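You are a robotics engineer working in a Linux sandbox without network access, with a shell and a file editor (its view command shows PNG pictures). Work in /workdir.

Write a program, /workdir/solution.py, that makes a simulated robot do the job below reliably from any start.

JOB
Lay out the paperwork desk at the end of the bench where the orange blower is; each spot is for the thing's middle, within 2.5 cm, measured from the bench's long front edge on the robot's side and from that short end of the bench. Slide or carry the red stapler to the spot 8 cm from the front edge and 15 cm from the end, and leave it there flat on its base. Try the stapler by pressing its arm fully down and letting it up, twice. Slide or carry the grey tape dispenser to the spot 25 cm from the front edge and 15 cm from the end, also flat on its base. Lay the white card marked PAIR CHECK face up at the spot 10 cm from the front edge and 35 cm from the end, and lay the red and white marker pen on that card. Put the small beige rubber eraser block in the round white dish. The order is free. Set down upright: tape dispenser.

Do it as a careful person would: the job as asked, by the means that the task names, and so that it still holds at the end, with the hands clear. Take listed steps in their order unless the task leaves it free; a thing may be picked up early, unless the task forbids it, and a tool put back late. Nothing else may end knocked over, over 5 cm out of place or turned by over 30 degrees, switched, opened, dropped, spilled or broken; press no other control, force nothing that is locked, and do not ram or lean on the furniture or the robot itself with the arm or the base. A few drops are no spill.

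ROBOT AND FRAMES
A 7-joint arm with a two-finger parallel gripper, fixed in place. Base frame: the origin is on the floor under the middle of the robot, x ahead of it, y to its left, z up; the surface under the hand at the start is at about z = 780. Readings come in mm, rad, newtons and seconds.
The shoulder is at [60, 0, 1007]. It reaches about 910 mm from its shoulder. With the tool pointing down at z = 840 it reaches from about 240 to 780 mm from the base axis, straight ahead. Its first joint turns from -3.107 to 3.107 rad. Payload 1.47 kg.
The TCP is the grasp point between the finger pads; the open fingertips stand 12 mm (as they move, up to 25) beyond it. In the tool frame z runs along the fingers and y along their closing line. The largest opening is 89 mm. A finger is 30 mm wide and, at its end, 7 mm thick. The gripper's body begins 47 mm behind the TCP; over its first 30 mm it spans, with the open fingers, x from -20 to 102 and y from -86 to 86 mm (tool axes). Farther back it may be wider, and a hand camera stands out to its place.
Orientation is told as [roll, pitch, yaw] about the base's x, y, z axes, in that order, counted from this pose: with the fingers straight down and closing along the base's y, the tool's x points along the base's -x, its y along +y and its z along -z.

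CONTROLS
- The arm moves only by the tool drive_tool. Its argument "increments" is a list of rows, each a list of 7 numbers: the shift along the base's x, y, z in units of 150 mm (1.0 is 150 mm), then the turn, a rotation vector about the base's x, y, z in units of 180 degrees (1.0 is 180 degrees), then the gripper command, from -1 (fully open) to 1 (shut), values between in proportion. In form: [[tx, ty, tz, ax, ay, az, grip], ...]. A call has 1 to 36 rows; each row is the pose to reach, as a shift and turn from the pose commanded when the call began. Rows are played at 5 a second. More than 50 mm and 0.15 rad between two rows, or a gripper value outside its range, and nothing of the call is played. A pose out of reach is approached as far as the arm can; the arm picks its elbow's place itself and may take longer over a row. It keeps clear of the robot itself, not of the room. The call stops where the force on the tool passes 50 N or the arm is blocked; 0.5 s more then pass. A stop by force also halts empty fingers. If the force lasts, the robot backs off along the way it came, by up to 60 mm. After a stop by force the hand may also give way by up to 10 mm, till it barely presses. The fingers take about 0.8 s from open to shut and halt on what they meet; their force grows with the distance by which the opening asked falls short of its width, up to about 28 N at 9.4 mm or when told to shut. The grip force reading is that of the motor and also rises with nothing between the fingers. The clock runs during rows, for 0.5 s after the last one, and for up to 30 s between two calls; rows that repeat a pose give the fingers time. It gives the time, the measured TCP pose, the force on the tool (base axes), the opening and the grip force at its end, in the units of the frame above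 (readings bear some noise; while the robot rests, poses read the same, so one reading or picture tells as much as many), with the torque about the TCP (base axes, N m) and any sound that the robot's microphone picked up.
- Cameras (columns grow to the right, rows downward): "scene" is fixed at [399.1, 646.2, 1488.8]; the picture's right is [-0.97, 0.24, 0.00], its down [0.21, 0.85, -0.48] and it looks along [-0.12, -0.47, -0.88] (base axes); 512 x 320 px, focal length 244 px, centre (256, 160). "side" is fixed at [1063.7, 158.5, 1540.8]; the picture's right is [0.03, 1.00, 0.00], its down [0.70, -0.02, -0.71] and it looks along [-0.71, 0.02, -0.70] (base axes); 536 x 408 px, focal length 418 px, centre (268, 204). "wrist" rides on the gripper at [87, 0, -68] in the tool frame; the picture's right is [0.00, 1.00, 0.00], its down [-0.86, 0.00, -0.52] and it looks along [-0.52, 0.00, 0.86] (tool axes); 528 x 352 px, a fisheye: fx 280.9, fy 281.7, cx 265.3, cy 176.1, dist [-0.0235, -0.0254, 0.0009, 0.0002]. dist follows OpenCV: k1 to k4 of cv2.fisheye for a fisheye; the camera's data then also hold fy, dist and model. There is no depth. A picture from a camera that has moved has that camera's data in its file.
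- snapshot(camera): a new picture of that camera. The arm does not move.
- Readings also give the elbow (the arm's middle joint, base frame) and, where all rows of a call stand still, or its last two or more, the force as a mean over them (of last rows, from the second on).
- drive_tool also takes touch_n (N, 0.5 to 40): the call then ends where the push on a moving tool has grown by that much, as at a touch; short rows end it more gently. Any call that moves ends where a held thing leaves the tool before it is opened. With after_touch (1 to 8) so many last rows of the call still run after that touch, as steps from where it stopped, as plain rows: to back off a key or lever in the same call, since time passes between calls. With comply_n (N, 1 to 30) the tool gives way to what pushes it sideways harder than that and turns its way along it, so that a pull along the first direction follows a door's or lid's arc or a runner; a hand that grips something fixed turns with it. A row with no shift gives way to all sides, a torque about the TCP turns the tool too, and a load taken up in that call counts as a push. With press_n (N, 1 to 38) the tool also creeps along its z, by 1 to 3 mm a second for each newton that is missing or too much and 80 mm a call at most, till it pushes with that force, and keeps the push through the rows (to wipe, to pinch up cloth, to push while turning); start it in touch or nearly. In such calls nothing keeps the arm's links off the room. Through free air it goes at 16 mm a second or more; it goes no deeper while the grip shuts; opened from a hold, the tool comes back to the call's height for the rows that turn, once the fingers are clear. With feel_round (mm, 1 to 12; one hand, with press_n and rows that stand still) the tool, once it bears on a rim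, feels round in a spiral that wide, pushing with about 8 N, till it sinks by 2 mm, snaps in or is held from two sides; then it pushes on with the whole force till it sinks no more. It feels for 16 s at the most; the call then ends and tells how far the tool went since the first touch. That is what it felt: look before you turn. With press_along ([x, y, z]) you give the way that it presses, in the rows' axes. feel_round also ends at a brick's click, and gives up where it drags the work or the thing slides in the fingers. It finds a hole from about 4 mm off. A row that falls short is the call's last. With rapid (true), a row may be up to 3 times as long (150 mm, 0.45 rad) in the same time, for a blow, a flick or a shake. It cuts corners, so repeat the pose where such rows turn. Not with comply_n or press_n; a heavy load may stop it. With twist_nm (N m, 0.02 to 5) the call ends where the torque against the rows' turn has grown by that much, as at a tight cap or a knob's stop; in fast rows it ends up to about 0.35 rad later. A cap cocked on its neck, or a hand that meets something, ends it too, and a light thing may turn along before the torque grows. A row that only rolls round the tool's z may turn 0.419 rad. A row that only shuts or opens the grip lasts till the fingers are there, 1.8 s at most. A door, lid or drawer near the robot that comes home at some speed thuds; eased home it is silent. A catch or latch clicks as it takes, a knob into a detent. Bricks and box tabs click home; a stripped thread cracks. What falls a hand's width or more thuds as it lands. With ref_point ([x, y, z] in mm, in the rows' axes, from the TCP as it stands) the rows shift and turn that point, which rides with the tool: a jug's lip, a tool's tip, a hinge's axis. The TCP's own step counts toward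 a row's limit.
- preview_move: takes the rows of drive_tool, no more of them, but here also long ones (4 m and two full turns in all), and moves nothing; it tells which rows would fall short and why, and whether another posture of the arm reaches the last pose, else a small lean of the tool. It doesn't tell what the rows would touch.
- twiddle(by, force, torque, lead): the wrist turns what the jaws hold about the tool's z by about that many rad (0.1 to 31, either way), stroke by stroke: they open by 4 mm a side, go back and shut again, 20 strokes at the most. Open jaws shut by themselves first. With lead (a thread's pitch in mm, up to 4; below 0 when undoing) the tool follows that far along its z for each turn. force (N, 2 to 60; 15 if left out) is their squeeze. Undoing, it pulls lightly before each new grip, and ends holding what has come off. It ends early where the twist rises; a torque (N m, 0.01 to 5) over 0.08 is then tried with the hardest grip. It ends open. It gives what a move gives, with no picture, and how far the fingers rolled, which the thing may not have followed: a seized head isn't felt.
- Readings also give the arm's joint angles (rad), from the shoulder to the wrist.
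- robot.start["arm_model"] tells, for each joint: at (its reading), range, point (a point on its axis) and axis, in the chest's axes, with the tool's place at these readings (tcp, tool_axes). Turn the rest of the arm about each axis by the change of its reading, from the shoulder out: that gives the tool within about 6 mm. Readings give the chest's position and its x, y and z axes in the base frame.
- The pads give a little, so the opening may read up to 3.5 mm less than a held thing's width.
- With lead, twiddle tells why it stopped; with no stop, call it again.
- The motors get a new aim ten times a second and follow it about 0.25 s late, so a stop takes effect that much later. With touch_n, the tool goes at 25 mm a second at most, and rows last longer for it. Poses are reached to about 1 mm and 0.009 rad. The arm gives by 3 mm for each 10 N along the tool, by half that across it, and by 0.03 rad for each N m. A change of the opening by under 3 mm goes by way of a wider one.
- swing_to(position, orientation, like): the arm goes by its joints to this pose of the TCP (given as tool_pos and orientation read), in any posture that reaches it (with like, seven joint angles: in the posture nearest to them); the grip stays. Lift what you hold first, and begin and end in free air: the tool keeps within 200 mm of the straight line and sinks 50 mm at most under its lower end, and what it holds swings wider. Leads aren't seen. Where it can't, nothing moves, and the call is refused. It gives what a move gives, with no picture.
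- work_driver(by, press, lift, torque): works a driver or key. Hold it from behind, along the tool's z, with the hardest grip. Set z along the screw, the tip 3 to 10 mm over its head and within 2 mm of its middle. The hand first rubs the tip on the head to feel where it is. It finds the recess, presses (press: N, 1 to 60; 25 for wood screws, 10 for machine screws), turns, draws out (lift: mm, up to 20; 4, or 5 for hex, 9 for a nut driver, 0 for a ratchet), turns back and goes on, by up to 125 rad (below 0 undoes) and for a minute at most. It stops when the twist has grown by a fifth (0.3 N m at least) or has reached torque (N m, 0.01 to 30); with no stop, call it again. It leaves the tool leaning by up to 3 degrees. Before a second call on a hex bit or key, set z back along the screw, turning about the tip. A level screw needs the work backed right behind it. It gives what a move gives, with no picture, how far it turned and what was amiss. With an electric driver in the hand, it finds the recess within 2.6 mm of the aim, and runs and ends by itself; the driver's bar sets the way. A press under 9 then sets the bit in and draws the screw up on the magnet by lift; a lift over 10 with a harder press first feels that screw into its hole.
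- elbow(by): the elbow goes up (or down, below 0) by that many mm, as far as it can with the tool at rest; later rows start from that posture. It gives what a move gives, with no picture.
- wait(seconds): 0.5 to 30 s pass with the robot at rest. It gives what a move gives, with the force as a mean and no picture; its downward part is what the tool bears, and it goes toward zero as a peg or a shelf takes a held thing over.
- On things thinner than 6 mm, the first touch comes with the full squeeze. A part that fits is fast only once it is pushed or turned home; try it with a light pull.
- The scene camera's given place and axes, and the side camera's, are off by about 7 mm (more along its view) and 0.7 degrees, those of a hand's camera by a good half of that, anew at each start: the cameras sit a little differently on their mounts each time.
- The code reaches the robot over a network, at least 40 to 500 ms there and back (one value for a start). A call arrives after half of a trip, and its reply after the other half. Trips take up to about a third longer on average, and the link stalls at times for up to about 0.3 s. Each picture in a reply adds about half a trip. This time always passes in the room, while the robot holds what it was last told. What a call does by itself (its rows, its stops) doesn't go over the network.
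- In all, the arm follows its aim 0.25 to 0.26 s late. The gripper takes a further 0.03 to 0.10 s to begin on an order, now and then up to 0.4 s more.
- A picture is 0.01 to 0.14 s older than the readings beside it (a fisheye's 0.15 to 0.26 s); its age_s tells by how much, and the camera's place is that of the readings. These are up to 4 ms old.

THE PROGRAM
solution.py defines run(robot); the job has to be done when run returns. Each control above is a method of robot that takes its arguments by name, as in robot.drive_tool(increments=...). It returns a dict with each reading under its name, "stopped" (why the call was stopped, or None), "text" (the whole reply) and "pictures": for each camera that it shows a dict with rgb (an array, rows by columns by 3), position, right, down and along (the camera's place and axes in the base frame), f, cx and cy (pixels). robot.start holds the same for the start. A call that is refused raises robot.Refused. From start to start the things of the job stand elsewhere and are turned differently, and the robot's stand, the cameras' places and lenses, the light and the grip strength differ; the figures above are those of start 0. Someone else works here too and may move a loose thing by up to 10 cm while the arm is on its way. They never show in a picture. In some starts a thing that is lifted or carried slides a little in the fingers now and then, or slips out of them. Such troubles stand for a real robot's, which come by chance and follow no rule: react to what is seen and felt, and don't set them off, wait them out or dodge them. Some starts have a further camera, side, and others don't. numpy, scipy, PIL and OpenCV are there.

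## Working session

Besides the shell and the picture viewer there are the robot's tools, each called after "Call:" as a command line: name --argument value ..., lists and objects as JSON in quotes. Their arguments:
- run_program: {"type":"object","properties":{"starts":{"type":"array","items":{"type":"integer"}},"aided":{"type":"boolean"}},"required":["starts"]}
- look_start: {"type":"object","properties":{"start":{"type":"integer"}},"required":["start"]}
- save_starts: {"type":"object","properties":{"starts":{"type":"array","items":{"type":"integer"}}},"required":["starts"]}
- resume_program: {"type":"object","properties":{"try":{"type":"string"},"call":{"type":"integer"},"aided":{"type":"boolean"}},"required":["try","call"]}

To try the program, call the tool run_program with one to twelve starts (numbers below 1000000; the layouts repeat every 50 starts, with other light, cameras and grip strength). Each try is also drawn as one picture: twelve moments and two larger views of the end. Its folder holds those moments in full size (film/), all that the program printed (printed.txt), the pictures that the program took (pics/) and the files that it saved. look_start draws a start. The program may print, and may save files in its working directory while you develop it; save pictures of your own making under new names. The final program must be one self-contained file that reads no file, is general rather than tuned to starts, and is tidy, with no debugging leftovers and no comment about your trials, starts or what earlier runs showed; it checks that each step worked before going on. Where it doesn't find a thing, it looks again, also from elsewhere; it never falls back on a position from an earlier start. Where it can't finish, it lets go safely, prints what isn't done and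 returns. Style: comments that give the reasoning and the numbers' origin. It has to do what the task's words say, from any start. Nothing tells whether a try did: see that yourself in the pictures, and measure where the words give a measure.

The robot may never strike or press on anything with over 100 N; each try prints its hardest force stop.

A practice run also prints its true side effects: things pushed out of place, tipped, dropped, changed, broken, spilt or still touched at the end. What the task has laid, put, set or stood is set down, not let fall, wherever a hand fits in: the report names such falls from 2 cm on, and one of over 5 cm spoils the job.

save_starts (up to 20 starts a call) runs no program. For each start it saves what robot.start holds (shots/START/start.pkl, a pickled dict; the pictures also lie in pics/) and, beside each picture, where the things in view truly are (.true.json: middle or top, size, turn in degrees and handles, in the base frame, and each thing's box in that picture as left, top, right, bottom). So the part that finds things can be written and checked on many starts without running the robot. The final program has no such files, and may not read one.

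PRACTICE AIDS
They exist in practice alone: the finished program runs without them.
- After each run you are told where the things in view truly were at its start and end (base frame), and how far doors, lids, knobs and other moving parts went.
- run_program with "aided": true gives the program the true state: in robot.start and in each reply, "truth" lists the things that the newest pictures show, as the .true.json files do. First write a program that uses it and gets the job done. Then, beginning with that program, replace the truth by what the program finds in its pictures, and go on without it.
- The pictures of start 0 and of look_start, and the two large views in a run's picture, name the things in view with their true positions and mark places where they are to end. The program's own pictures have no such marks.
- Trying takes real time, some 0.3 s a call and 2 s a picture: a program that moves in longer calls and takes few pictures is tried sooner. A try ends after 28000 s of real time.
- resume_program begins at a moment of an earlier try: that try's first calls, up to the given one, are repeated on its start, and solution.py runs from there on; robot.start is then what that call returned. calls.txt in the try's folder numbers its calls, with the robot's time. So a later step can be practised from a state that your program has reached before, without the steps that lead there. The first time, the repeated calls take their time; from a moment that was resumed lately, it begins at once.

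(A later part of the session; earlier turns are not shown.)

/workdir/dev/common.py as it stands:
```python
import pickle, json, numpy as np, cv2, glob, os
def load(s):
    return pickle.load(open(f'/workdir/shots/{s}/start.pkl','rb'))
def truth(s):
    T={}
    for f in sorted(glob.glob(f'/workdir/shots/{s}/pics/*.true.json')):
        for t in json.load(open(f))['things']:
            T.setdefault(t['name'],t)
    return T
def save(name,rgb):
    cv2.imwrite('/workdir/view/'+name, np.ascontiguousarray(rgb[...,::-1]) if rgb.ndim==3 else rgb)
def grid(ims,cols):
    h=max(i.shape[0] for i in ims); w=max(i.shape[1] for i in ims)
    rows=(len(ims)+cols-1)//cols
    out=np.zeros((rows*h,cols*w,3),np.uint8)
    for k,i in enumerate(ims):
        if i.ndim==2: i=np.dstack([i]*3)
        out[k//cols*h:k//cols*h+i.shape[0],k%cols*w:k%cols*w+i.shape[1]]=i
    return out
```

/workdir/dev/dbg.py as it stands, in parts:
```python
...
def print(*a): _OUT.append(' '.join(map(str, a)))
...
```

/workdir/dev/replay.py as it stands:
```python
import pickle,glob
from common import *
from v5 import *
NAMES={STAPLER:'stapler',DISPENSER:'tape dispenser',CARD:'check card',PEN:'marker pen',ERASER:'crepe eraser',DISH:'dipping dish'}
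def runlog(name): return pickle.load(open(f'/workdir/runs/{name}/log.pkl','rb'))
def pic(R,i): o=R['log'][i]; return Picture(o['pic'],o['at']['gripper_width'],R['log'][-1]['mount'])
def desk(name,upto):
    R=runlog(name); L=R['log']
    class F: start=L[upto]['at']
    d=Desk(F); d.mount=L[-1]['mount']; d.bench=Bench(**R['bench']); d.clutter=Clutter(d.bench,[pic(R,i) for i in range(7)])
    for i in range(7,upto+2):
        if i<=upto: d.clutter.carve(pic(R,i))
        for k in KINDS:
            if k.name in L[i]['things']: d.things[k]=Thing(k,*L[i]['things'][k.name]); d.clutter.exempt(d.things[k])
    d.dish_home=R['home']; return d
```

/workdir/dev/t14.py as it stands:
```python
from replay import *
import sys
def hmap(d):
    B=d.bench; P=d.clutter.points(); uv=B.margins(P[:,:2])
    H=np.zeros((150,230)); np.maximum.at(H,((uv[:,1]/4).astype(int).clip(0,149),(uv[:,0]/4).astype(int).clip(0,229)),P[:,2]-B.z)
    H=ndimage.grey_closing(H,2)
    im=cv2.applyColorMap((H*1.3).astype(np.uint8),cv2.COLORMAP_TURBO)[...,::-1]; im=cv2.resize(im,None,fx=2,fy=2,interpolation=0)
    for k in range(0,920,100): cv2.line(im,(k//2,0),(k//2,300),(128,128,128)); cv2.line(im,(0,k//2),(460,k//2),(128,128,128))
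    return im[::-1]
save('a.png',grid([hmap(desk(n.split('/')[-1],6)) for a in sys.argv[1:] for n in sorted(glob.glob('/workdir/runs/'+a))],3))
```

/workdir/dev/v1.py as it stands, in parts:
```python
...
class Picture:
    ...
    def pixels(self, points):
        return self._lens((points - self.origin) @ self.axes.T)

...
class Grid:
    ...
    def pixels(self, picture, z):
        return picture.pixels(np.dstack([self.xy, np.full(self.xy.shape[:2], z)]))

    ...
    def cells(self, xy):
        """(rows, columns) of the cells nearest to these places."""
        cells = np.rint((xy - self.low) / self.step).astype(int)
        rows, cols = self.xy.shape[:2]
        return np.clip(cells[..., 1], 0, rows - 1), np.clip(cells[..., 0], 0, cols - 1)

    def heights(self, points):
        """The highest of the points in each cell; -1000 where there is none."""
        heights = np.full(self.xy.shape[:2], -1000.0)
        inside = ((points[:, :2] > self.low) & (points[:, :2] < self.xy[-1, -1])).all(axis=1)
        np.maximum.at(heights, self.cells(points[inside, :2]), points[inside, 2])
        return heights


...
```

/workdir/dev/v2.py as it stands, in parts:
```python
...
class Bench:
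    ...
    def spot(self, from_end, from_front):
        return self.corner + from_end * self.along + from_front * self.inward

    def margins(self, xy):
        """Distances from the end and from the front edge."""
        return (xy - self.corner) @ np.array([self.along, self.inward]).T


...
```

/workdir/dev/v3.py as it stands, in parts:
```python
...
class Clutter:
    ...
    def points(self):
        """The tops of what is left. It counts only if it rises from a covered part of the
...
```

Call:
run_program --starts '[176,226,161,113]' --aided true

```text
start 176: the program ran to its end; ended at 431 s after 185 calls; force stops 0; side effects: none; picture: runs/016_start176/film.png
truly, at the start (base frame, mm): stapler middle [660.0, 115.0, 796.0], turned -45.0 degrees; bench end top [325.0, 340.0, 780.0], turned -45.0 degrees; stapler arm middle [661.0, 114.0, 821.0], turned to -0.0 degrees (shut 0.0, open 9.0); tape dispenser middle [653.0, -41.0, 816.0], turned -45.0 degrees; check card middle [486.0, 166.0, 781.0], turned -45.0 degrees; marker pen middle [445.0, 304.0, 789.0], turned -45.0 degrees; crepe eraser middle [335.0, 395.0, 788.0], turned 30.0 degrees; dip dish top [258.0, 523.0, 788.0], turned 82.0 degrees; short end of the ankle strap middle [629.0, 235.0, 866.0]; parcel scale tare button middle [554.0, 314.0, 799.0], slid to -0.0 (shut 0.0, open 2.0); short end of the ankle strap middle [693.0, 173.0, 866.0]; ankle strap middle [678.0, 238.0, 843.0]; silver left shoe ankle chain middle [698.0, 248.0, 827.0], turned to 0.0 degrees (shut -70.0, open 70.0); left party shoe middle [705.0, 302.0, 834.0], turned -41.0 degrees; parcel scale middle [576.0, 414.0, 789.0], turned -45.0 degrees; silver right shoe ankle chain middle [721.0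, 224.0, 827.0], turned to 0.0 degrees (shut -70.0, open 70.0)
truly, at the end (base frame, mm): stapler middle [199.0, 340.0, 796.0], turned -45.0 degrees; bench end top [325.0, 340.0, 780.0], turned -45.0 degrees; stapler arm middle [200.0, 339.0, 821.0], turned to -0.0 degrees (shut 0.0, open 9.0); tape dispenser middle [328.0, 452.0, 816.0], turned 75.0 degrees; check card middle [355.0, 214.0, 781.0], turned -46.0 degrees; marker pen middle [354.0, 216.0, 791.0], turned -46.0 degrees; crepe eraser middle [258.0, 523.0, 796.0], turned 30.0 degrees; dip dish top [258.0, 523.0, 788.0], turned 82.0 degrees; dipping dish middle [258.0, 523.0, 803.0], turned 82.0 degrees; heat dial middle [426.0, 617.0, 840.0], turned to -45.0 degrees (shut -45.0, open 45.0); blower switch middle [480.0, 566.0, 836.0], turned to -12.0 degrees (shut -12.0, open 12.0); blower head middle [514.0, 656.0, 945.0], turned to -0.0 degrees (shut -30.0, open 25.0); hot-air blower middle [491.0, 633.0, 872.0], turned -45.0 degrees; parcel scale middle [576.0, 414.0, 789.0], turned -45.0 degrees; parcel scale tare button middle [554.0, 314.0, 799.0], slid to -0.0 (shut 0.0, open 2.0)
truly, parts that move: stapler arm turns from 0 (shut) to 9 (open) degrees: -0 at the start, -0 to 9 on the way, -0 at the end; parcel scale tare button slides from 0 (shut) to 2 (open) mm: -0 at the start, -0 to -0 on the way, -0 at the end; silver left shoe ankle chain turns from -70 (shut) to 70 (open) degrees: 0 at the start, 0 to 0 on the way, 0 at the end; silver right shoe ankle chain turns from -70 (shut) to 70 (open) degrees: 0 at the start, 0 to 0 on the way, 0 at the end; heat dial turns from -45 (shut) to 45 (open) degrees: -45 at the start, -45 to -45 on the way, -45 at the end; blower switch turns from -12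 (shut) to 12 (open) degrees: -12 at the start, -12 to -12 on the way, -12 at the end; blower head turns from -30 (shut) to 25 (open) degrees: -0 at the start, -0 to -0 on the way, -0 at the end
erase tape stapl stapl <the stapler slipped out of the fingers> stapl stapl NF[27]stap NF[29]stap card card pen <the desk is laid out> | STOPs 0
off: [1, 13, 2] pen 2 eraser 0 dish 0
cpu 30 pictures 47

start 226: the program ran to its end; ended at 426 s after 180 calls; force stops 0; side effects: none; picture: runs/016_start226/film.png
truly, at the start (base frame, mm): stapler middle [660.0, 115.0, 796.0], turned -45.0 degrees; bench end top [325.0, 339.0, 780.0], turned -45.0 degrees; stapler arm middle [661.0, 114.0, 821.0], turned to -0.0 degrees (shut 0.0, open 9.0); tape dispenser middle [653.0, -41.0, 816.0], turned -45.0 degrees; check card middle [486.0, 166.0, 781.0], turned -45.0 degrees; marker pen middle [445.0, 304.0, 789.0], turned -45.0 degrees; crepe eraser middle [335.0, 395.0, 788.0], turned 29.0 degrees; dip dish top [258.0, 523.0, 788.0], turned 82.0 degrees; dipping dish middle [258.0, 523.0, 803.0], turned 82.0 degrees; heat dial middle [426.0, 617.0, 840.0], turned to -45.0 degrees (shut -45.0, open 45.0); blower switch middle [480.0, 565.0, 836.0], turned to -12.0 degrees (shut -12.0, open 12.0); blower head middle [514.0, 656.0, 945.0], turned to -0.0 degrees (shut -30.0, open 25.0)
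truly, at the end (base frame, mm): stapler middle [199.0, 340.0, 796.0], turned -45.0 degrees; bench end top [325.0, 339.0, 780.0], turned -45.0 degrees; stapler arm middle [200.0, 339.0, 821.0], turned to -0.0 degrees (shut 0.0, open 9.0); tape dispenser middle [327.0, 450.0, 816.0], turned 75.0 degrees; check card middle [354.0, 215.0, 781.0], turned -43.0 degrees; marker pen middle [354.0, 214.0, 791.0], turned -43.0 degrees; crepe eraser middle [260.0, 523.0, 796.0], turned 30.0 degrees; dip dish top [258.0, 523.0, 788.0], turned 82.0 degrees; dipping dish middle [258.0, 523.0, 803.0], turned 82.0 degrees; heat dial middle [426.0, 617.0, 840.0], turned to -45.0 degrees (shut -45.0, open 45.0); blower switch middle [480.0, 565.0, 836.0], turned to -12.0 degrees (shut -12.0, open 12.0); blower head middle [514.0, 656.0, 945.0], turned to -0.0 degrees (shut -30.0, open 25.0); hot-air blower middle [491.0, 633.0, 872.0], turned -45.0 degrees; parcel scale middle [576.0, 414.0, 789.0], turned -45.0 degrees; parcel scale tare button middle [554.0, 314.0, 799.0], slid to -0.0 (shut 0.0, open 2.0)
truly, parts that move: stapler arm turns from 0 (shut) to 9 (open) degrees: -0 at the start, -0 to 9 on the way, -0 at the end; heat dial turns from -45 (shut) to 45 (open) degrees: -45 at the start, -45 to -45 on the way, -45 at the end; blower switch turns from -12 (shut) to 12 (open) degrees: -12 at the start, -12 to -12 on the way, -12 at the end; blower head turns from -30 (shut) to 25 (open) degrees: -0 at the start, -0 to -0 on the way, -0 at the end; parcel scale tare button slides from 0 (shut) to 2 (open) mm: -0 at the start, -0 to -0 on the way, -0 at the end; silver left shoe ankle chain turns from -70 (shut) to 70 (open) degrees: 0 at the start, 0 to 1 on the way, 1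 at the end; silver right shoe ankle chain turns from -70 (shut) to 70 (open) degrees: 0 at the start, 0 to 0 on the way, 0 at the end
erase tape stapl <touched something on the way down to the stapler> stapl <touched something on the way down to the stapler> stapl <touched something on the way down to the stapler> stapl <touched something on the way down to the stapler> stapl stapl card card pen <the desk is laid out> | STOPs 0
off: [2, 13, 3] pen 1 eraser 2 dish 0
cpu 30 pictures 48

start 161: the program ran to its end; ended at 449 s after 221 calls; force stops 0; side effects: none; picture: runs/016_start161/film.png
truly, at the start (base frame, mm): stapler middle [600.0, 186.0, 796.0], turned -45.0 degrees; bench end top [325.0, 340.0, 780.0], turned -45.0 degrees; stapler arm middle [601.0, 185.0, 821.0], turned to -0.0 degrees (shut 0.0, open 9.0); tape dispenser middle [657.0, -58.0, 816.0], turned -45.0 degrees; check card middle [523.0, 156.0, 781.0], turned -45.0 degrees; marker pen middle [465.0, 290.0, 789.0], turned 120.0 degrees; crepe eraser middle [358.0, 274.0, 788.0], turned 80.0 degrees; dip dish top [333.0, 419.0, 788.0], turned -27.0 degrees; parcel scale tare button middle [554.0, 314.0, 799.0], slid to -0.0 (shut 0.0, open 2.0); ankle strap middle [678.0, 238.0, 843.0]; dipping dish middle [333.0, 419.0, 803.0], turned -27.0 degrees; left party shoe middle [705.0, 302.0, 834.0], turned -41.0 degrees; parcel scale middle [576.0, 414.0, 789.0], turned -45.0 degrees; silver right shoe ankle chain middle [721.0, 224.0, 827.0], turned to 0.0 degrees (shut -70.0, open 70.0); ankle strap middle [740.0, 170.0, 841.0]; right party shoe middle [775.0, 231.0, 834.0], turned -48.0 degrees
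truly, at the end (base frame, mm): stapler middle [198.0, 342.0, 796.0], turned -45.0 degrees; bench end top [325.0, 340.0, 780.0], turned -45.0 degrees; stapler arm middle [199.0, 341.0, 821.0], turned to -0.0 degrees (shut 0.0, open 9.0); tape dispenser middle [314.0, 475.0, 816.0], turned -15.0 degrees; check card middle [357.0, 214.0, 781.0], turned -48.0 degrees; marker pen middle [356.0, 217.0, 791.0], turned 132.0 degrees; crepe eraser middle [343.0, 385.0, 796.0], turned 74.0 degrees; dip dish top [343.0, 382.0, 788.0], turned -27.0 degrees; dipping dish middle [343.0, 382.0, 803.0], turned -27.0 degrees; parcel scale tare button middle [554.0, 314.0, 799.0], slid to -0.0 (shut 0.0, open 2.0); blower switch middle [480.0, 566.0, 836.0], turned to -12.0 degrees (shut -12.0, open 12.0); heat dial middle [426.0, 617.0, 840.0], turned to -45.0 degrees (shut -45.0, open 45.0); parcel scale middle [576.0, 414.0, 789.0], turned -45.0 degrees; short end of the ankle strap middle [636.0, 229.0, 865.0]; blower head middle [514.0, 656.0, 945.0], turned to -0.0 degrees (shut -30.0, open 25.0); hot-air blower middle [491.0, 633.0, 872.0], turned -45.0 degrees
truly, parts that move: stapler arm turns from 0 (shut) to 9 (open) degrees: -0 at the start, -0 to 9 on the way, -0 at the end; parcel scale tare button slides from 0 (shut) to 2 (open) mm: -0 at the start, -0 to -0 on the way, -0 at the end; silver right shoe ankle chain turns from -70 (shut) to 70 (open) degrees: 0 at the start, 0 to 0 on the way, 0 at the end; heat dial turns from -45 (shut) to 45 (open) degrees: -45 at the start, -45 to -45 on the way, -45 at the end; blower switch turns from -12 (shut) to 12 (open) degrees: -12 at the start, -12 to -12 on the way, -12 at the end; blower head turns from -30 (shut)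 to 25 (open) degrees: -0 at the start, -0 to -0 on the way, -0 at the end; silver left shoe ankle chain turns from -70 (shut) to 70 (open) degrees: 0 at the start, 0 to 2.3 on the way, 2.2 at the end
erase tape stapl <touched something on the way down to the stapler> stapl <touched something on the way down to the stapler> stapl <touched something on the way down to the stapler> stapl <touched something on the way down to the stapler> stapl <touched something on the way down to the stapler> stapl stapl card NF[41]card card pen <the desk is laid out> | STOPs 0
off: [2, 15, 4] pen 3 eraser 3 dish 38
cpu 29 pictures 59

start 113: the program ran to its end; ended at 510 s after 218 calls; force stops 0; side effects: none; picture: runs/016_start113/film.png
truly, at the start (base frame, mm): stapler middle [582.0, 168.0, 796.0], turned -45.0 degrees; bench end top [290.0, 375.0, 780.0], turned -45.0 degrees; stapler arm middle [583.0, 167.0, 821.0], turned to -0.0 degrees (shut 0.0, open 9.0); tape dispenser middle [654.0, 11.0, 816.0], turned -45.0 degrees; check card middle [515.0, 138.0, 781.0], turned -45.0 degrees; marker pen middle [410.0, 340.0, 789.0], turned -45.0 degrees; crepe eraser middle [363.0, 478.0, 788.0], turned 141.0 degrees; dip dish top [283.0, 562.0, 788.0], turned -148.0 degrees; short end of the ankle strap middle [594.0, 270.0, 866.0]; short end of the ankle strap middle [657.0, 209.0, 866.0]; ankle strap middle [643.0, 273.0, 843.0]; parcel scale tare button middle [519.0, 350.0, 799.0], slid to -0.0 (shut 0.0, open 2.0); silver left shoe ankle chain middle [663.0, 283.0, 827.0], turned to 0.0 degrees (shut -70.0, open 70.0); ankle strap middle [705.0, 206.0, 841.0]
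truly, at the end (base frame, mm): stapler middle [163.0, 376.0, 797.0], turned -45.0 degrees; bench end top [290.0, 375.0, 780.0], turned -45.0 degrees; stapler arm middle [165.0, 376.0, 822.0], turned to -0.0 degrees (shut 0.0, open 9.0); tape dispenser middle [283.0, 497.0, 816.0], turned -35.0 degrees; check card middle [141.0, 337.0, 783.0], turned -42.0 degrees; marker pen middle [410.0, 340.0, 789.0], turned -45.0 degrees; crepe eraser middle [283.0, 598.0, 796.0], turned 135.0 degrees; dip dish top [283.0, 597.0, 788.0], turned -148.0 degrees; dipping dish middle [283.0, 597.0, 803.0], turned -148.0 degrees; blower switch middle [445.0, 601.0, 836.0], turned to -12.0 degrees (shut -12.0, open 12.0); heat dial middle [391.0, 653.0, 840.0], turned to -45.0 degrees (shut -45.0, open 45.0); parcel scale tare button middle [519.0, 350.0, 799.0], slid to -0.0 (shut 0.0, open 2.0); parcel scale middle [541.0, 449.0, 789.0], turned -45.0 degrees; blower head middle [479.0, 691.0, 945.0], turned to -0.0 degrees (shut -30.0, open 25.0); short end of the ankle strap middle [594.0, 270.0, 866.0]; hot-air blower middle [456.0, 668.0, 872.0], turned -45.0 degrees
truly, parts that move: stapler arm turns from 0 (shut) to 9 (open) degrees: -0 at the start, -0 to 9 on the way, -0 at the end; parcel scale tare button slides from 0 (shut) to 2 (open) mm: -0 at the start, -0 to -0 on the way, -0 at the end; silver left shoe ankle chain turns from -70 (shut) to 70 (open) degrees: 0 at the start, 0 to 0 on the way, 0 at the end; heat dial turns from -45 (shut) to 45 (open) degrees: -45 at the start, -45 to -45 on the way, -45 at the end; blower switch turns from -12 (shut) to 12 (open) degrees: -12 at the start, -12 to -12 on the way, -12 at the end; blower head turns from -30 (shut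) to 25 (open) degrees: -0 at the start, -0 to -0 on the way, -0 at the end; silver right shoe ankle chain turns from -70 (shut) to 70 (open) degrees: 0 at the start, 0 to 0 on the way, 0 at the end
erase tape stapl stapl card NF[24]card NF[25]card NF[26]card NF[27]card NF[28]card NF[29]card NF[30]card <the card is nowhere to be seen> pen <the pen has to wait for the card> NF[32]card NF[33]card NF[34]card NF[35]card NF[36]card NF[37]card NF[38]card <the card is nowhere to be seen> stapl card NF[42]card NF[43]card NF[44]card NF[45]card NF[46]card NF[47]card NF[48]card <the card is nowhere to be seen> pen <the pen has to wait for the card> NF[50]card NF[51]card NF[52]card NF[53]card NF[54]car | STOPs 0
off: [1, 2, 198] pen 269 eraser 1 dish 35
cpu 34 pictures 72
```

```bash
cd /workdir; grep -n "" runs/016_start113/dbg.txt | sed -n 1,135p | cut -c1-200 | grep -v "r3 \|r4 " 
```

```text
2:      #2 t4 swing r0 uvNone h297.6 rpy[0, 30, -115] w88.5 F[0.5, 0.7, 0.7] j3 0.6   
4:      #5 t8 drive r10 uvNone h298.5 rpy[0, 30, -150] w88.5 F[0.35, -0.58, 0.16] j3 0.4   
5:      #7 t11 drive r10 uvNone h296.4 rpy[0, 30, 175] w88.5 F[0.09, -0.53, 0.09] j3 0.1   
6:      #9 t14 drive r9 uv[674, 238] h264.3 rpy[0, 30, -170] w88.5 F[0.76, 0.21, -0.02] j3 0.4   
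7:      #11 t18 drive r14 uv[415, 286] h284.5 rpy[0, 15, 136] w88.5 F[-0.25, 0.13, 0.16] j3 0.6   
8:      #13 t22 drive r21 uv[170, 321] h319.8 rpy[0, 30, -135] w88.5 F[0.16, 0.02, 0.27] j3 1.0   
9:      #15 t27 drive r21 uv[195, 121] h265.1 rpy[0, 10, -45] w88.5 F[0.02, -0.56, 0.3] j3 0.7   
10:    fit[6] eraser [220, 294] yaw141 s0.97 err [ 0.8 -0.3] -0 z8
11:    fit[6] dish [104, 297] yaw0 s0.85 err [ 0.3 -0.7] 0 z23
12:    fit[6] stapler [594, 230] yaw-45 s0.99 err [ 0.4 -0.4] 0 z16
13:    fit[6] tape dispenser [754, 169] yaw-45 s0.72 err [-1.1  0.5] -0 z36
14:    fit[6] card [568, 161] yaw135 s1.00 err [ 0.6 -0.5] 0 z1
15:    fit[6] marker pen [350, 231] yaw-45 s0.87 err [1.  0.5] -0 z9
16:about to put the eraser in the dish
17:      #17 t36 drive r11 uv[219, 296] h219.8 rpy[0, 0, -39] w88.5 F[0.2, 0.12, -0.03] j3 0.7   
18:    fit[7] eraser [220, 295] yaw141 s0.92 err [ 1.3 -0.3] -0 z8
20:      #20 t40 drive r5 uv[222, 294] h172.9 rpy[0, 0, -39] w56.2 F[0.3, 0.06, -0.42] j3 0.7   
21:      #21 t46 drive r26 uv[219, 295] h54.3 rpy[0, 0, -39] w56.2 F[0.13, 0.23, -0.09] j3 0.7 {'touch_n': 2.5}  
23:    fit[8] eraser [224, 296] yaw140 s0.75 err [ 4.3 -2.3] -1 z8
24:   approach ('eraser', 'x=0 tips=3 width=40 opening=56 cost=0 turn=-180 tilt=0 y=0 firm=1', 'clear', 18.1)
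25:      #24 t50 drive r12 uv[220, 294] h26.5 rpy[0, 0, -39] w56.2 F[-0.12, -0.24, -0.34] j3 0.6 {'touch_n': 2.5}  
27:      #26 t56 drive r16 uv[105, 297] h85.3 rpy[0, 0, -45] w40.0 F[-0.16, 0.29, -0.14] j3 0.7   
29:    fit[9] dish [104, 297] yaw0 s0.87 err [ 0.5 -0.2] 0 z23
30:      #29 t65 drive r35 uv[103, 297] h37.9 rpy[0, 0, -45] w40.0 F[0.07, 0.07, -0.15] j3 0.6 {'touch_n': 2}  
32:      #31 t69 drive r10 uv[105, 297] h220.2 rpy[0, 0, -45] w44.7 F[0.07, -0.29, 0.24] j3 0.7   
34:    fit[10] eraser [105, 297] yaw135 s0.98 err [ 2.3 -1.6] -0 z16
35:about to stand the tape dispenser on its spot
36:   arrange ([150, 250], -35, 'dish', [79, 322], 'home', [104, 297], 'gap', 9)
38:    fit[11] dish [103, 297] yaw0 s1.00 err [-0.2  0.2] 0 z23
39:      #36 t76 drive r13 uv[101, 298] h185.4 rpy[0, 0, -90] w88.8 F[0.31, 0.15, -0.25] j3 0.6   
40:    fit[12] dish [104, 297] yaw0 s1.00 err [ 0.7 -0.9] 0 z23
43:      #40 t82 drive r5 uv[107, 296] h184.5 rpy[0, 0, -90] w29.7 F[0.14, -0.25, -0.32] j3 0.6   
44:      #41 t87 drive r23 uv[103, 297] h85.6 rpy[0, 0, -90] w29.7 F[0.06, -0.18, -0.03] j3 0.5 {'touch_n': 2.5}  
46:    fit[13] dish [105, 295] yaw0 s0.81 err [-0.1 -2.4] 0 z23
47:   approach ('dish', 'x=0 tips=29 width=52 opening=30 cost=0 turn=-90 tilt=0 y=0 firm=1', 'clear', 11.2)
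48:      #44 t91 drive r13 uv[104, 297] h52.6 rpy[0, 0, -90] w29.7 F[-0.13, 0.14, -0.12] j3 0.5 {'touch_n': 2.5}  
50:      #46 t96 drive r12 uv[78, 321] h53.7 rpy[0, -1, -90] w51.0 F[0.1, -0.12, -2.33] j3 0.5 {'touch_n': 12}  
53:      #49 t102 drive r10 uv[78, 322] h226.7 rpy[0, 0, -90] w30.4 F[-0.13, -0.37, 0.45] j3 0.5   
55:    fit[14] dish [79, 323] yaw0 s1.00 err [1.3 0.3] 0 z23
56:      #52 t111 drive r31 uv[757, 168] h160.7 rpy[0, 0, 135] w89.0 F[0.42, -0.22, 0.1] j3 -0.1   
57:    fit[15] tape dispenser [757, 169] yaw-45 s0.84 err [ 0.9 -1.9] 0 z36
60:      #56 t117 drive r13 uv[756, 170] h109.1 rpy[0, 0, 135] w72.0 F[0.17, 0.26, -0.13] j3 -0.1 {'touch_n': 2.5}  
61:    fit[16] tape dispenser [758, 169] yaw-45 s0.65 err [ 1.9 -2.4] 0 z36
62:   approach ('tape dispenser', 'x=0 tips=12 width=58 opening=72 cost=0 turn=-540 tilt=0 y=0 firm=1', 'clear', 29.3)
63:      #58 t124 drive r28 uv[758, 170] h34.4 rpy[0, 0, 135] w72.0 F[-0.39, 0.1, -0.21] j3 -0.1 {'touch_n': 2.5}  
65:      #60 t134 drive r36 uv[349, 157] h46.7 rpy[0, 0, 135] w57.8 F[0.15, 0.41, -6.3] j3 0.2   
66:      #61 t139 drive r23 uv[148, 250] h42.7 rpy[0, 0, 145] w57.8 F[-0.38, 0.08, -6.14] j3 0.3   
68:      #63 t143 drive r13 uv[151, 251] h34.8 rpy[0, 0, 145] w57.8 F[0.58, 0.22, 1.56] j3 0.3 {'touch_n': 8.1} TOUCH 
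70:      #65 t147 drive r8 uv[150, 251] h161.2 rpy[0, 0, 145] w65.5 F[0.06, -0.41, 0.18] j3 0.4   
72:    fit[17] tape dispenser [151, 250] yaw-35 s0.87 err [ 1.  -1.7] 0 z36
73:about to stand the stapler on its spot
74:   arrange ([150, 80], -45, 'dish', [79, 323], 'home', [104, 297], 'gap', 179)
75:      #68 t154 drive r15 uv[449, 231] h159.1 rpy[0, 34, 135] w88.9 F[0.27, -0.17, -0.28] j3 0.1   
76:    fit[18] stapler [592, 229] yaw-45 s1.00 err [-1.3  0.2] 0 z16
79:      #72 t163 drive r17 uv[484, 229] h102.5 rpy[0, 34, 135] w44.8 F[0.04, -0.07, -0.27] j3 0.1 {'touch_n': 2.5}  
81:    fit[19] stapler [592, 229] yaw-45 s1.00 err [-1.2  0. ] 0 z16
82:   approach ('stapler', 'x=-54 tips=5 width=36 opening=45 cost=14 turn=-540 tilt=34 y=0 firm=1', 'clear', 8.7)
83:      #75 t171 drive r30 uv[533, 229] h34.6 rpy[0, 34, 135] w44.8 F[0.31, 0.24, -0.1] j3 0.0 {'touch_n': 2.5}  
86:      #78 t182 drive r36 uv[163, 90] h44.0 rpy[0, 34, 135] w32.4 F[0.64, 0.1, -0.23] j3 0.5   
87:      #79 t184 drive r8 uv[89, 80] h46.4 rpy[0, 34, 135] w32.4 F[0.03, 0.24, -0.11] j3 0.5   
89:      #81 t188 drive r14 uv[89, 79] h39.5 rpy[0, 34, 135] w32.4 F[0.7, -0.9, 0.2] j3 0.5 {'touch_n': 4.1} TOUCH 
91:      #83 t191 drive r8 uv[6, 81] h160.3 rpy[0, 34, 135] w44.2 F[0.27, -0.36, 0.58] j3 0.5   
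93:    fit[20] stapler [154, 81] yaw-43 s1.00 err [1.  1.3] -1 z17
94:about to press the stapler twice
95:      #86 t201 drive r33 uv[113, 79] h159.7 rpy[0, 0, -133] w88.8 F[-0.01, -0.11, -0.03] j3 0.3   
96:    fit[21] stapler [156, 80] yaw-43 s0.99 err [ 1.9 -0.3] -1 z17
99:      #90 t208 drive r15 uv[116, 77] h96.9 rpy[0, 0, -133] w0.1 F[-0.22, 0.12, -0.06] j3 0.3 {'touch_n': 2.5}  
101:    fit[22] stapler [156, 79] yaw-44 s0.97 err [ 1.6 -1.2] -2 z17
102:   approach ('stapler', 'x=-41 tips=57 width=0 opening=0 cost=0 turn=-450 tilt=0 y=0 firm=1', 'clear', 69.8)
103:      #93 t212 drive r6 uv[115, 79] h85.4 rpy[0, 0, -133] w0.1 F[0.07, 0.3, 0.04] j3 0.3   
104:      #94 t214 drive r11 uv[113, 80] h71.0 rpy[0, 0, -133] w0.1 F[-2.85, 2.97, 4.86] j3 0.3   
110:      #100 t223 drive r9 uv[118, 78] h84.3 rpy[0, 0, -133] w0.1 F[0.34, 0.19, 1.14] j3 0.3   
112:      #102 t227 drive r11 uv[114, 78] h71.6 rpy[0, 0, -133] w0.1 F[-1.52, 2.91, 4.16] j3 0.3   
119:      #109 t237 drive r9 uv[116, 77] h84.5 rpy[0, -1, -133] w0.1 F[0.11, -0.2, 0.52] j3 0.3   
120:      #110 t239 drive r6 uv[117, 76] h163.1 rpy[0, 0, -133] w0.1 F[-0.21, -0.05, 0.27] j3 0.3   
122:    fit[23] stapler [165, 83] yaw-41 s1.00 err [ 2.4 -0.2] -2 z17
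123:about to lay the card on its spot
124:      #113 t246 drive r22 uv[567, 162] h157.9 rpy[0, 0, -135] w88.8 F[0.43, -0.2, -0.1] j3 -0.3   
125:    NOT FOUND[24] card
126:      #115 t250 drive r12 uv[580, 121] h198.9 rpy[0, 30, -120] w88.8 F[-0.14, -0.04, -0.06] j3 -0.5   
127:    NOT FOUND[25] card
128:      #117 t255 drive r23 uv[526, 151] h198.2 rpy[0, 30, 150] w88.8 F[-0.38, -0.1, 0.19] j3 0.7   
129:    NOT FOUND[26] card
130:      #119 t260 drive r19 uv[678, 236] h265.4 rpy[0, 30, -170] w88.8 F[0.14, 0.21, 0.17] j3 0.4   
131:    NOT FOUND[27] card
132:      #121 t266 drive r25 uv[412, 290] h283.0 rpy[0, 15, 135] w88.8 F[0.05, 0.09, 0.06] j3 0.6   
133:    NOT FOUND[28] card
134:      #123 t272 drive r23 uv[170, 319] h318.4 rpy[0, 30, -135] w88.8 F[-0.26, 0.07, 0.08] j3 0.9   
135:    NOT FOUND[29] card
```

View /workdir/runs/016_start113/film.png

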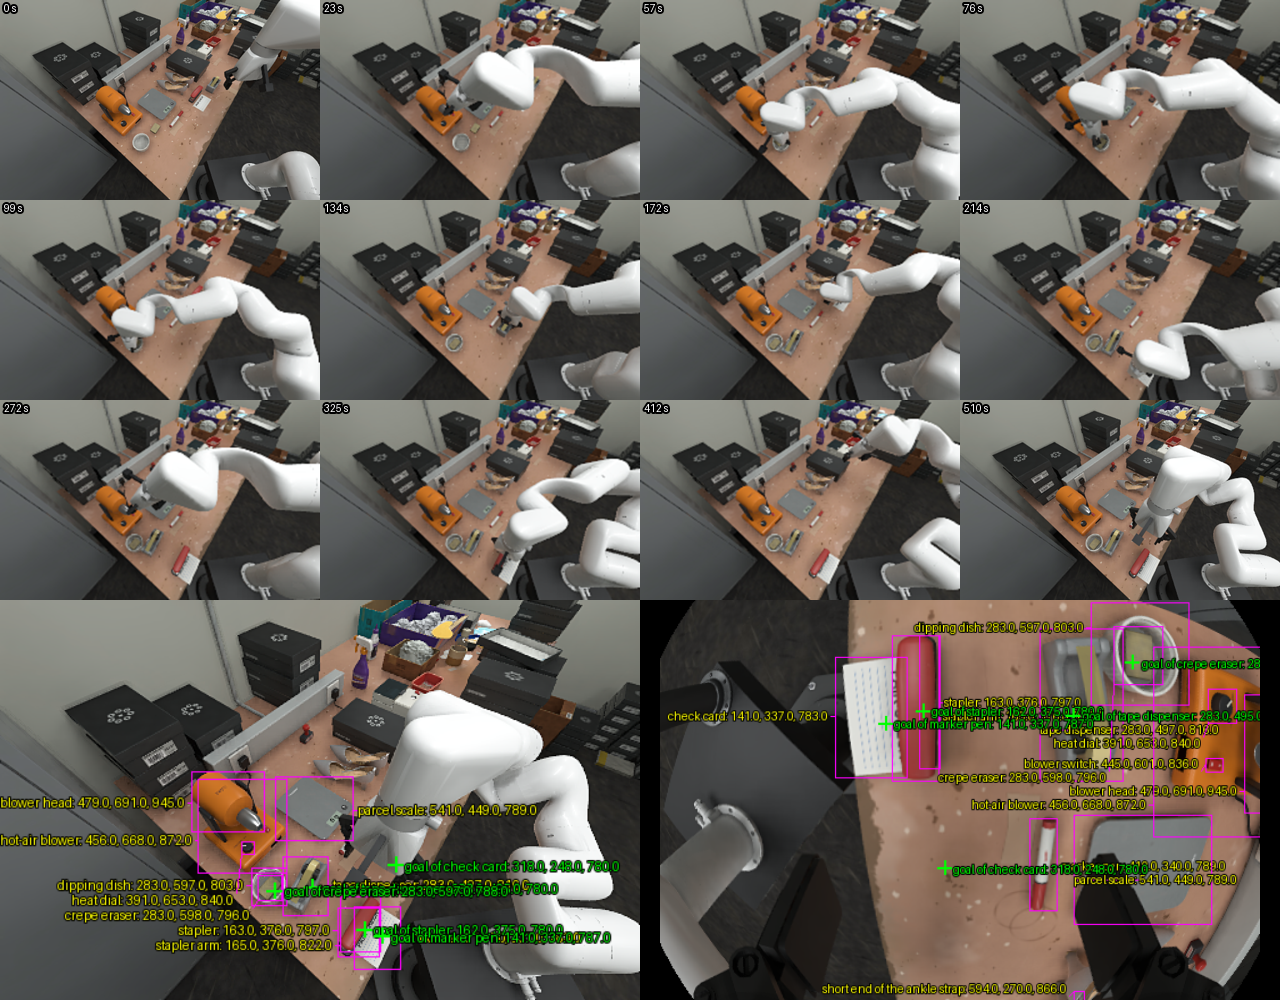

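```bash
cd /workdir; for r in 176 226 161; do echo == $r; grep -n "" runs/016_start$r/dbg.txt | awk '/stand the stapler/{f=1} /press the stapler/{f=0} f' | cut -c1-190 | grep -v " r3 \| r4 \|arrange" | grep  "approach\|TOUCH\|touch\|shove\|slip\|NOT\|free\|w3[0-9]\.\|w[0-2]" | grep -v "h[0-9][0-9][0-9]\.\|h9[0-9]\."; done
```

```text
== 176
68:   choose_shove ('stapler', np.int64(-90))
76:   approach ('stapler', 'x=103 tips=10 width=0 opening=0 cost=4 turn=-450 tilt=34 y=0 firm=1', 'clear', 13.1)
77:      #69 t181 drive r28 uv[740, 242] h39.1 rpy[0, 34, -134] w0.0 F[-0.01, 0.08, 0.07] j3 0.7 {'touch_n': 2.5}  
78:      #70 t186 drive r24 uv[650, 241] h39.3 rpy[0, 34, -135] w0.0 F[-0.03, 0.55, 0.01] j3 0.7 {'touch_n': 6.1}  
90:   approach ('stapler', 'x=-54 tips=5 width=36 opening=50 cost=10 turn=-540 tilt=24 y=0 firm=1', 'clear', 17.1)
91:      #80 t212 drive r27 uv[495, 248] h34.8 rpy[0, 24, 135] w50.3 F[-0.01, -0.31, 0.18] j3 1.9 {'touch_n': 2.5}  
93:      #82 t223 drive r36 uv[156, 78] h44.1 rpy[0, 24, 135] w18.6 F[0.4, -1.32, 0.63] j3 1.7   
94:      #83 t225 drive r8 uv[91, 78] h45.3 rpy[0, 24, 135] w18.6 F[0.25, -0.27, 0.14] j3 1.9   
96:      #85 t230 drive r14 uv[90, 82] h32.1 rpy[0, 24, 135] w18.6 F[-1.43, 2.72, 2.53] j3 2.0 {'touch_n': 4.1} TOUCH 
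97:the stapler slipped out of the fingers
110:   approach ('stapler', 'x=0 tips=5 width=36 opening=50 cost=0 turn=-360 tilt=0 y=0 firm=1', 'clear', 49.9)
111:      #96 t259 drive r25 uv[51, 84] h30.8 rpy[0, 0, -45] w49.8 F[0.21, 0.51, -0.14] j3 1.6 {'touch_n': 2.5}  
113:      #98 t264 drive r11 uv[150, 80] h41.1 rpy[0, 0, -45] w36.0 F[0.14, -0.26, -2.36] j3 1.7   
115:      #100 t267 drive r14 uv[150, 80] h32.7 rpy[0, 0, -45] w35.2 F[0.0, 0.2, -1.8] j3 1.7 {'touch_n': 4.1} TOUCH 
== 226
62:   approach ('stapler', 'x=-54 tips=5 width=36 opening=50 cost=11 turn=-540 tilt=34 y=0 firm=1', 'clear', 11.2)
63:      #56 t156 drive r29 uv[542, 248] h82.0 rpy[0, 34, 135] w49.5 F[-0.4, -0.7, -0.6] j3 0.1 {'touch_n': 2.5} TOUCH 
64:touched something on the way down to the stapler
76:   approach ('stapler', 'x=-36 tips=5 width=36 opening=50 cost=9 turn=-540 tilt=34 y=0 firm=1', 'clear', 9.3)
78:touched something on the way down to the stapler
90:   approach ('stapler', 'x=-54 tips=22 width=36 opening=50 cost=14 turn=-540 tilt=24 y=0 firm=1', 'clear', 13.4)
91:      #76 t194 drive r21 uv[560, 247] h89.0 rpy[0, 24, 135] w49.8 F[-0.8, -1.1, 0.4] j3 0.1 {'touch_n': 2.5} TOUCH 
92:touched something on the way down to the stapler
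104:   approach ('stapler', 'x=-36 tips=22 width=36 opening=45 cost=14 turn=-540 tilt=24 y=0 firm=1', 'clear', 4.0)
105:      #86 t216 drive r21 uv[587, 248] h68.2 rpy[0, 24, 135] w44.4 F[-0.4, -0.5, 0.7] j3 0.1 {'touch_n': 2.5} TOUCH 
106:touched something on the way down to the stapler
118:   approach ('stapler', 'x=54 tips=22 width=36 opening=50 cost=12 turn=-540 tilt=12 y=0 firm=1', 'clear', 1.1)
119:      #96 t238 drive r19 uv[688, 249] h50.7 rpy[0, 12, 135] w50.2 F[-0.07, 0.25, 0.01] j3 0.1 {'touch_n': 2.5}  
121:      #98 t248 drive r36 uv[340, 79] h61.6 rpy[0, 12, 135] w34.6 F[0.06, 0.19, -2.31] j3 0.4   
122:      #99 t252 drive r15 uv[201, 80] h60.8 rpy[0, 12, 135] w34.6 F[-0.26, 0.26, -2.64] j3 0.6   
124:      #101 t256 drive r14 uv[202, 80] h50.8 rpy[0, 12, 135] w34.6 F[-0.4, -0.4, -1.7] j3 0.6 {'touch_n': 4.1} TOUCH 
== 161
85:   approach ('stapler', 'x=-18 tips=5 width=36 opening=50 cost=2 turn=-540 tilt=0 y=0 firm=1', 'clear', 9.9)
87:touched something on the way down to the stapler
99:   approach ('stapler', 'x=18 tips=5 width=36 opening=50 cost=5 turn=-540 tilt=24 y=0 firm=1', 'clear', 16.4)
101:touched something on the way down to the stapler
113:   approach ('stapler', 'x=-36 tips=5 width=36 opening=50 cost=4 turn=-540 tilt=0 y=0 firm=1', 'clear', 16.2)
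114:      #98 t211 drive r25 uv[510, 256] h51.6 rpy[0, 0, 135] w49.7 F[0.4, -1.1, 0.1] j3 0.4 {'touch_n': 2.5} TOUCH 
115:touched something on the way down to the stapler
127:   approach ('stapler', 'x=0 tips=22 width=36 opening=50 cost=6 turn=-540 tilt=12 y=0 firm=1', 'clear', 16.2)
129:touched something on the way down to the stapler
141:   approach ('stapler', 'x=-18 tips=22 width=36 opening=50 cost=6 turn=-540 tilt=0 y=0 firm=1', 'clear', 10.2)
143:touched something on the way down to the stapler
155:   approach ('stapler', 'x=-54 tips=5 width=36 opening=50 cost=7 turn=-540 tilt=0 y=0 firm=1', 'clear', 23.3)
156:      #128 t262 drive r25 uv[490, 255] h29.2 rpy[0, 0, 135] w49.7 F[-0.29, 0.16, 0.02] j3 0.3 {'touch_n': 2.5}  
158:      #130 t272 drive r36 uv[193, 79] h41.2 rpy[0, 0, 135] w36.8 F[0.31, -0.11, -1.12] j3 0.7   
159:      #131 t274 drive r11 uv[96, 80] h40.6 rpy[0, 0, 135] w36.8 F[-0.04, -0.67, -0.73] j3 0.9   
161:      #133 t278 drive r14 uv[95, 80] h30.5 rpy[0, 0, 135] w36.0 F[-0.8, 0.5, -0.3] j3 0.9 {'touch_n': 4.1} TOUCH 
```

```bash
cd /workdir/dev; python t14.py '016*' '015_start1[0125]*'
```

```text
(no output)
```

View /workdir/view/a.png

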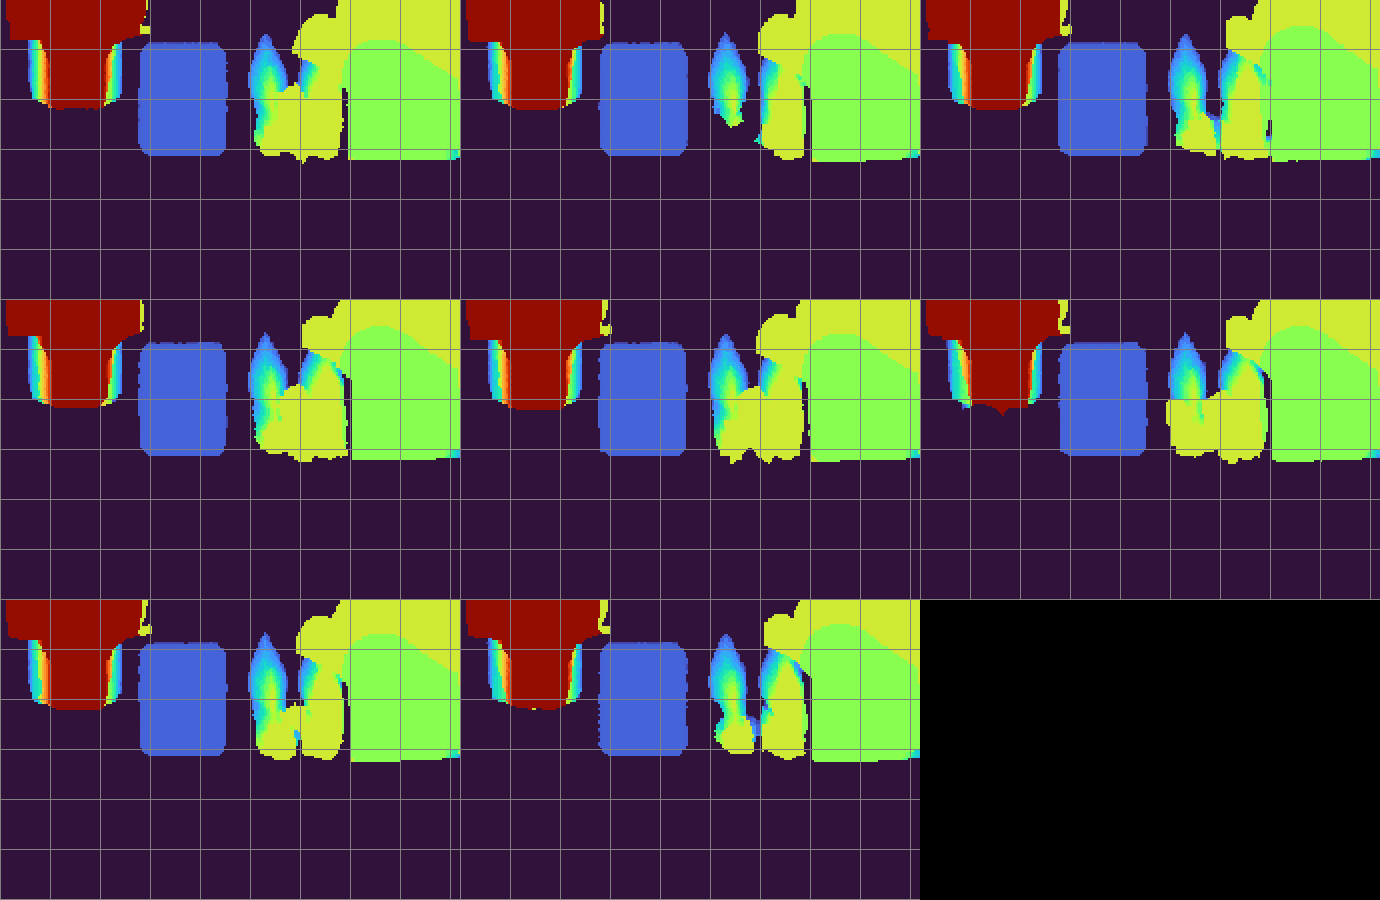

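```bash
cd /workdir/dev; cat > t18.py <<'E'
from replay import *
import sys
ims=[]
for name in sys.argv[1:]:
    R=runlog(name); B=Bench(**R['bench'])
    # true heel points
    P=np.array([[*B.spot(u,v),B.z+h] for u0 in (552,640) for u in range(u0-12,u0+13,4) for v in range(305,335,4) for h in (70,78,86)])
    for i in range(len(R['log'])):
        p=pic(R,i); px=p.pixels(P)
        b=ndimage.map_coordinates(p.layers['bare'],px.T[::-1],order=0)
        if b.mean()>0.05:
            print(name,i,b.mean().round(2),B.margins(p.origin[:2]).round(),round(p.origin[2]-780))
            c=px.mean(0).astype(int); r=p.data['rgb'].copy(); r2=r.copy(); r2[p.layers['bare']>0.5]//=2; r2[...,2][p.layers['bare']>0.5]+=120
            for q in px[::7].astype(int): cv2.circle(r2,tuple(q),0,(0,255,0))
            crop=lambda r: cv2.resize(cv2.getRectSubPix(r,(170,170),tuple(map(float,c))),None,fx=2,fy=2)
            ims+= [crop(r),crop(r2)]
save('a.png',grid(ims[:16],4))
E
python t18.py 016_start161 016_start226 016_start176
```

```text
Traceback (most recent call last):
  File "/workdir/dev/t18.py", line 17, in <module>
    save('a.png',grid(ims[:16],4))
                 ~~~~^^^^^^^^^^^^
  File "/workdir/dev/common.py", line 13, in grid
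    h=max(i.shape[0] for i in ims); w=max(i.shape[1] for i in ims)
ValueError: max() iterable argument is empty
```

View /workdir/view/a.png

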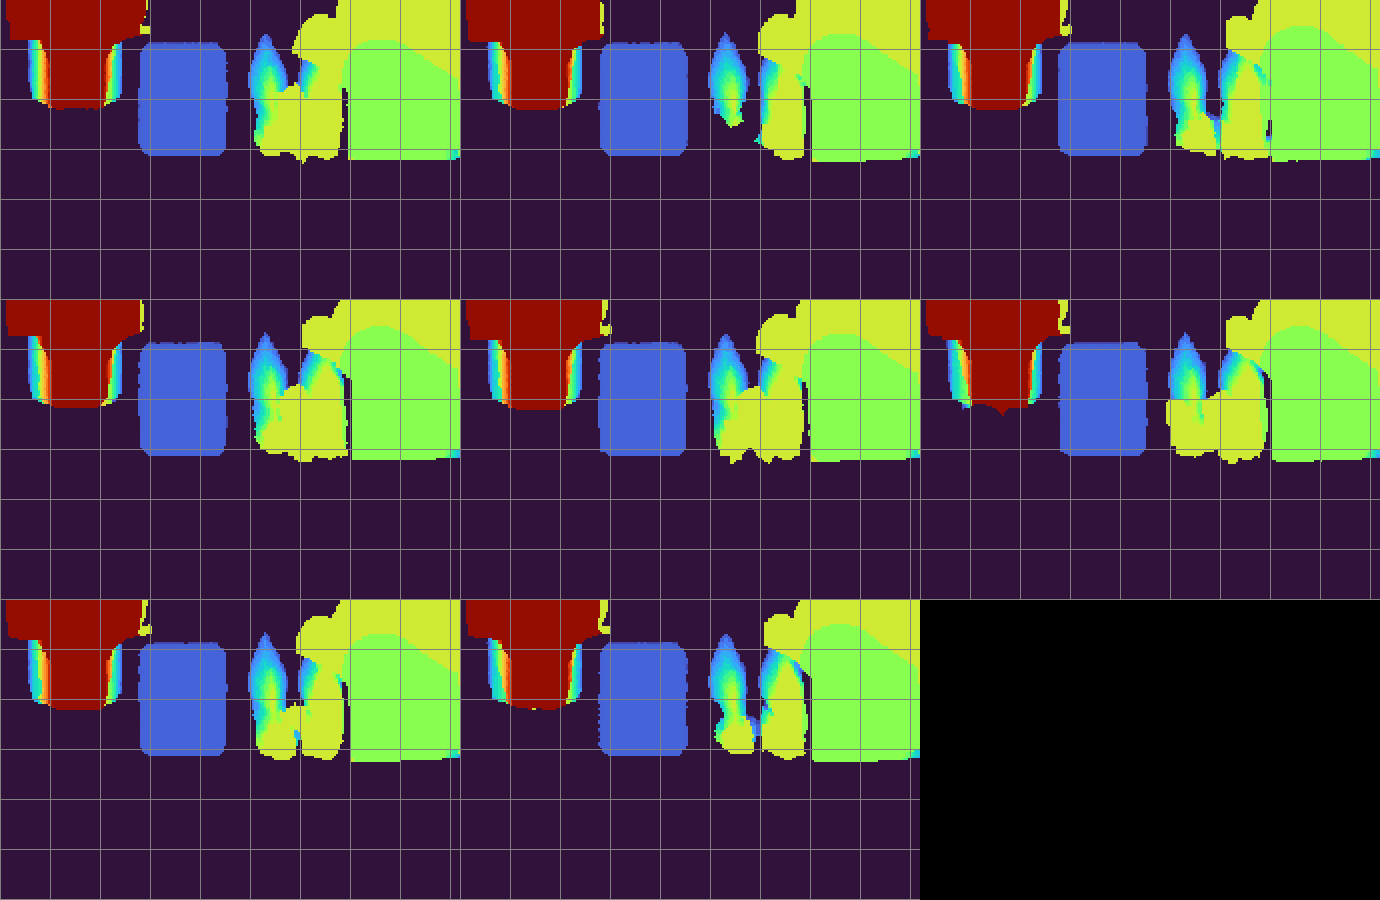

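```bash
cd /workdir/dev; cat > t19.py <<'E'
from replay import *
import sys
ims=[]
def crop(d,A):
    B=d.bench; u,v=np.meshgrid(np.arange(460,760,1.5),np.arange(500,200,-1.5))
    xy=B.corner+u[...,None]*B.along+v[...,None]*B.inward
    return A[d.clutter.grid.cells(xy)]
for name,i in (('016_start161',6),('016_start226',17),('016_start176',17),('015_start154',30)):
    d=desk(name,i); c=d.clutter
    for lv in (0,2,4,7,10):
        im=crop(d,np.dstack([c.full[lv]*255,(c.covered)*120,c.ground*80])).astype(np.uint8); im=np.ascontiguousarray(im); cv2.putText(im,str(c.LEVELS[lv]),(3,190),0,.5,(255,255,255)); ims.append(im)
    H=c.grid.heights(c.points())-d.bench.z
    ims.append(cv2.applyColorMap((crop(d,H).clip(0,190)*1.3).astype(np.uint8),cv2.COLORMAP_TURBO)[...,::-1])
R=runlog('016_start161')
for i in (1,2,3,4,21,22):
    p=pic(R,i); cc=p.pixels(np.array([*d.bench.spot(590,340),830])); 
    B=Bench(**R['bench']); cc=p.pixels(np.array([*B.spot(590,340),830]))
    ims.append(cv2.getRectSubPix(p.data['rgb'],(200,200),tuple(map(float,cc))))
save('a.png',grid(ims,6))
E
python t19.py
```

```text
(no output)
```

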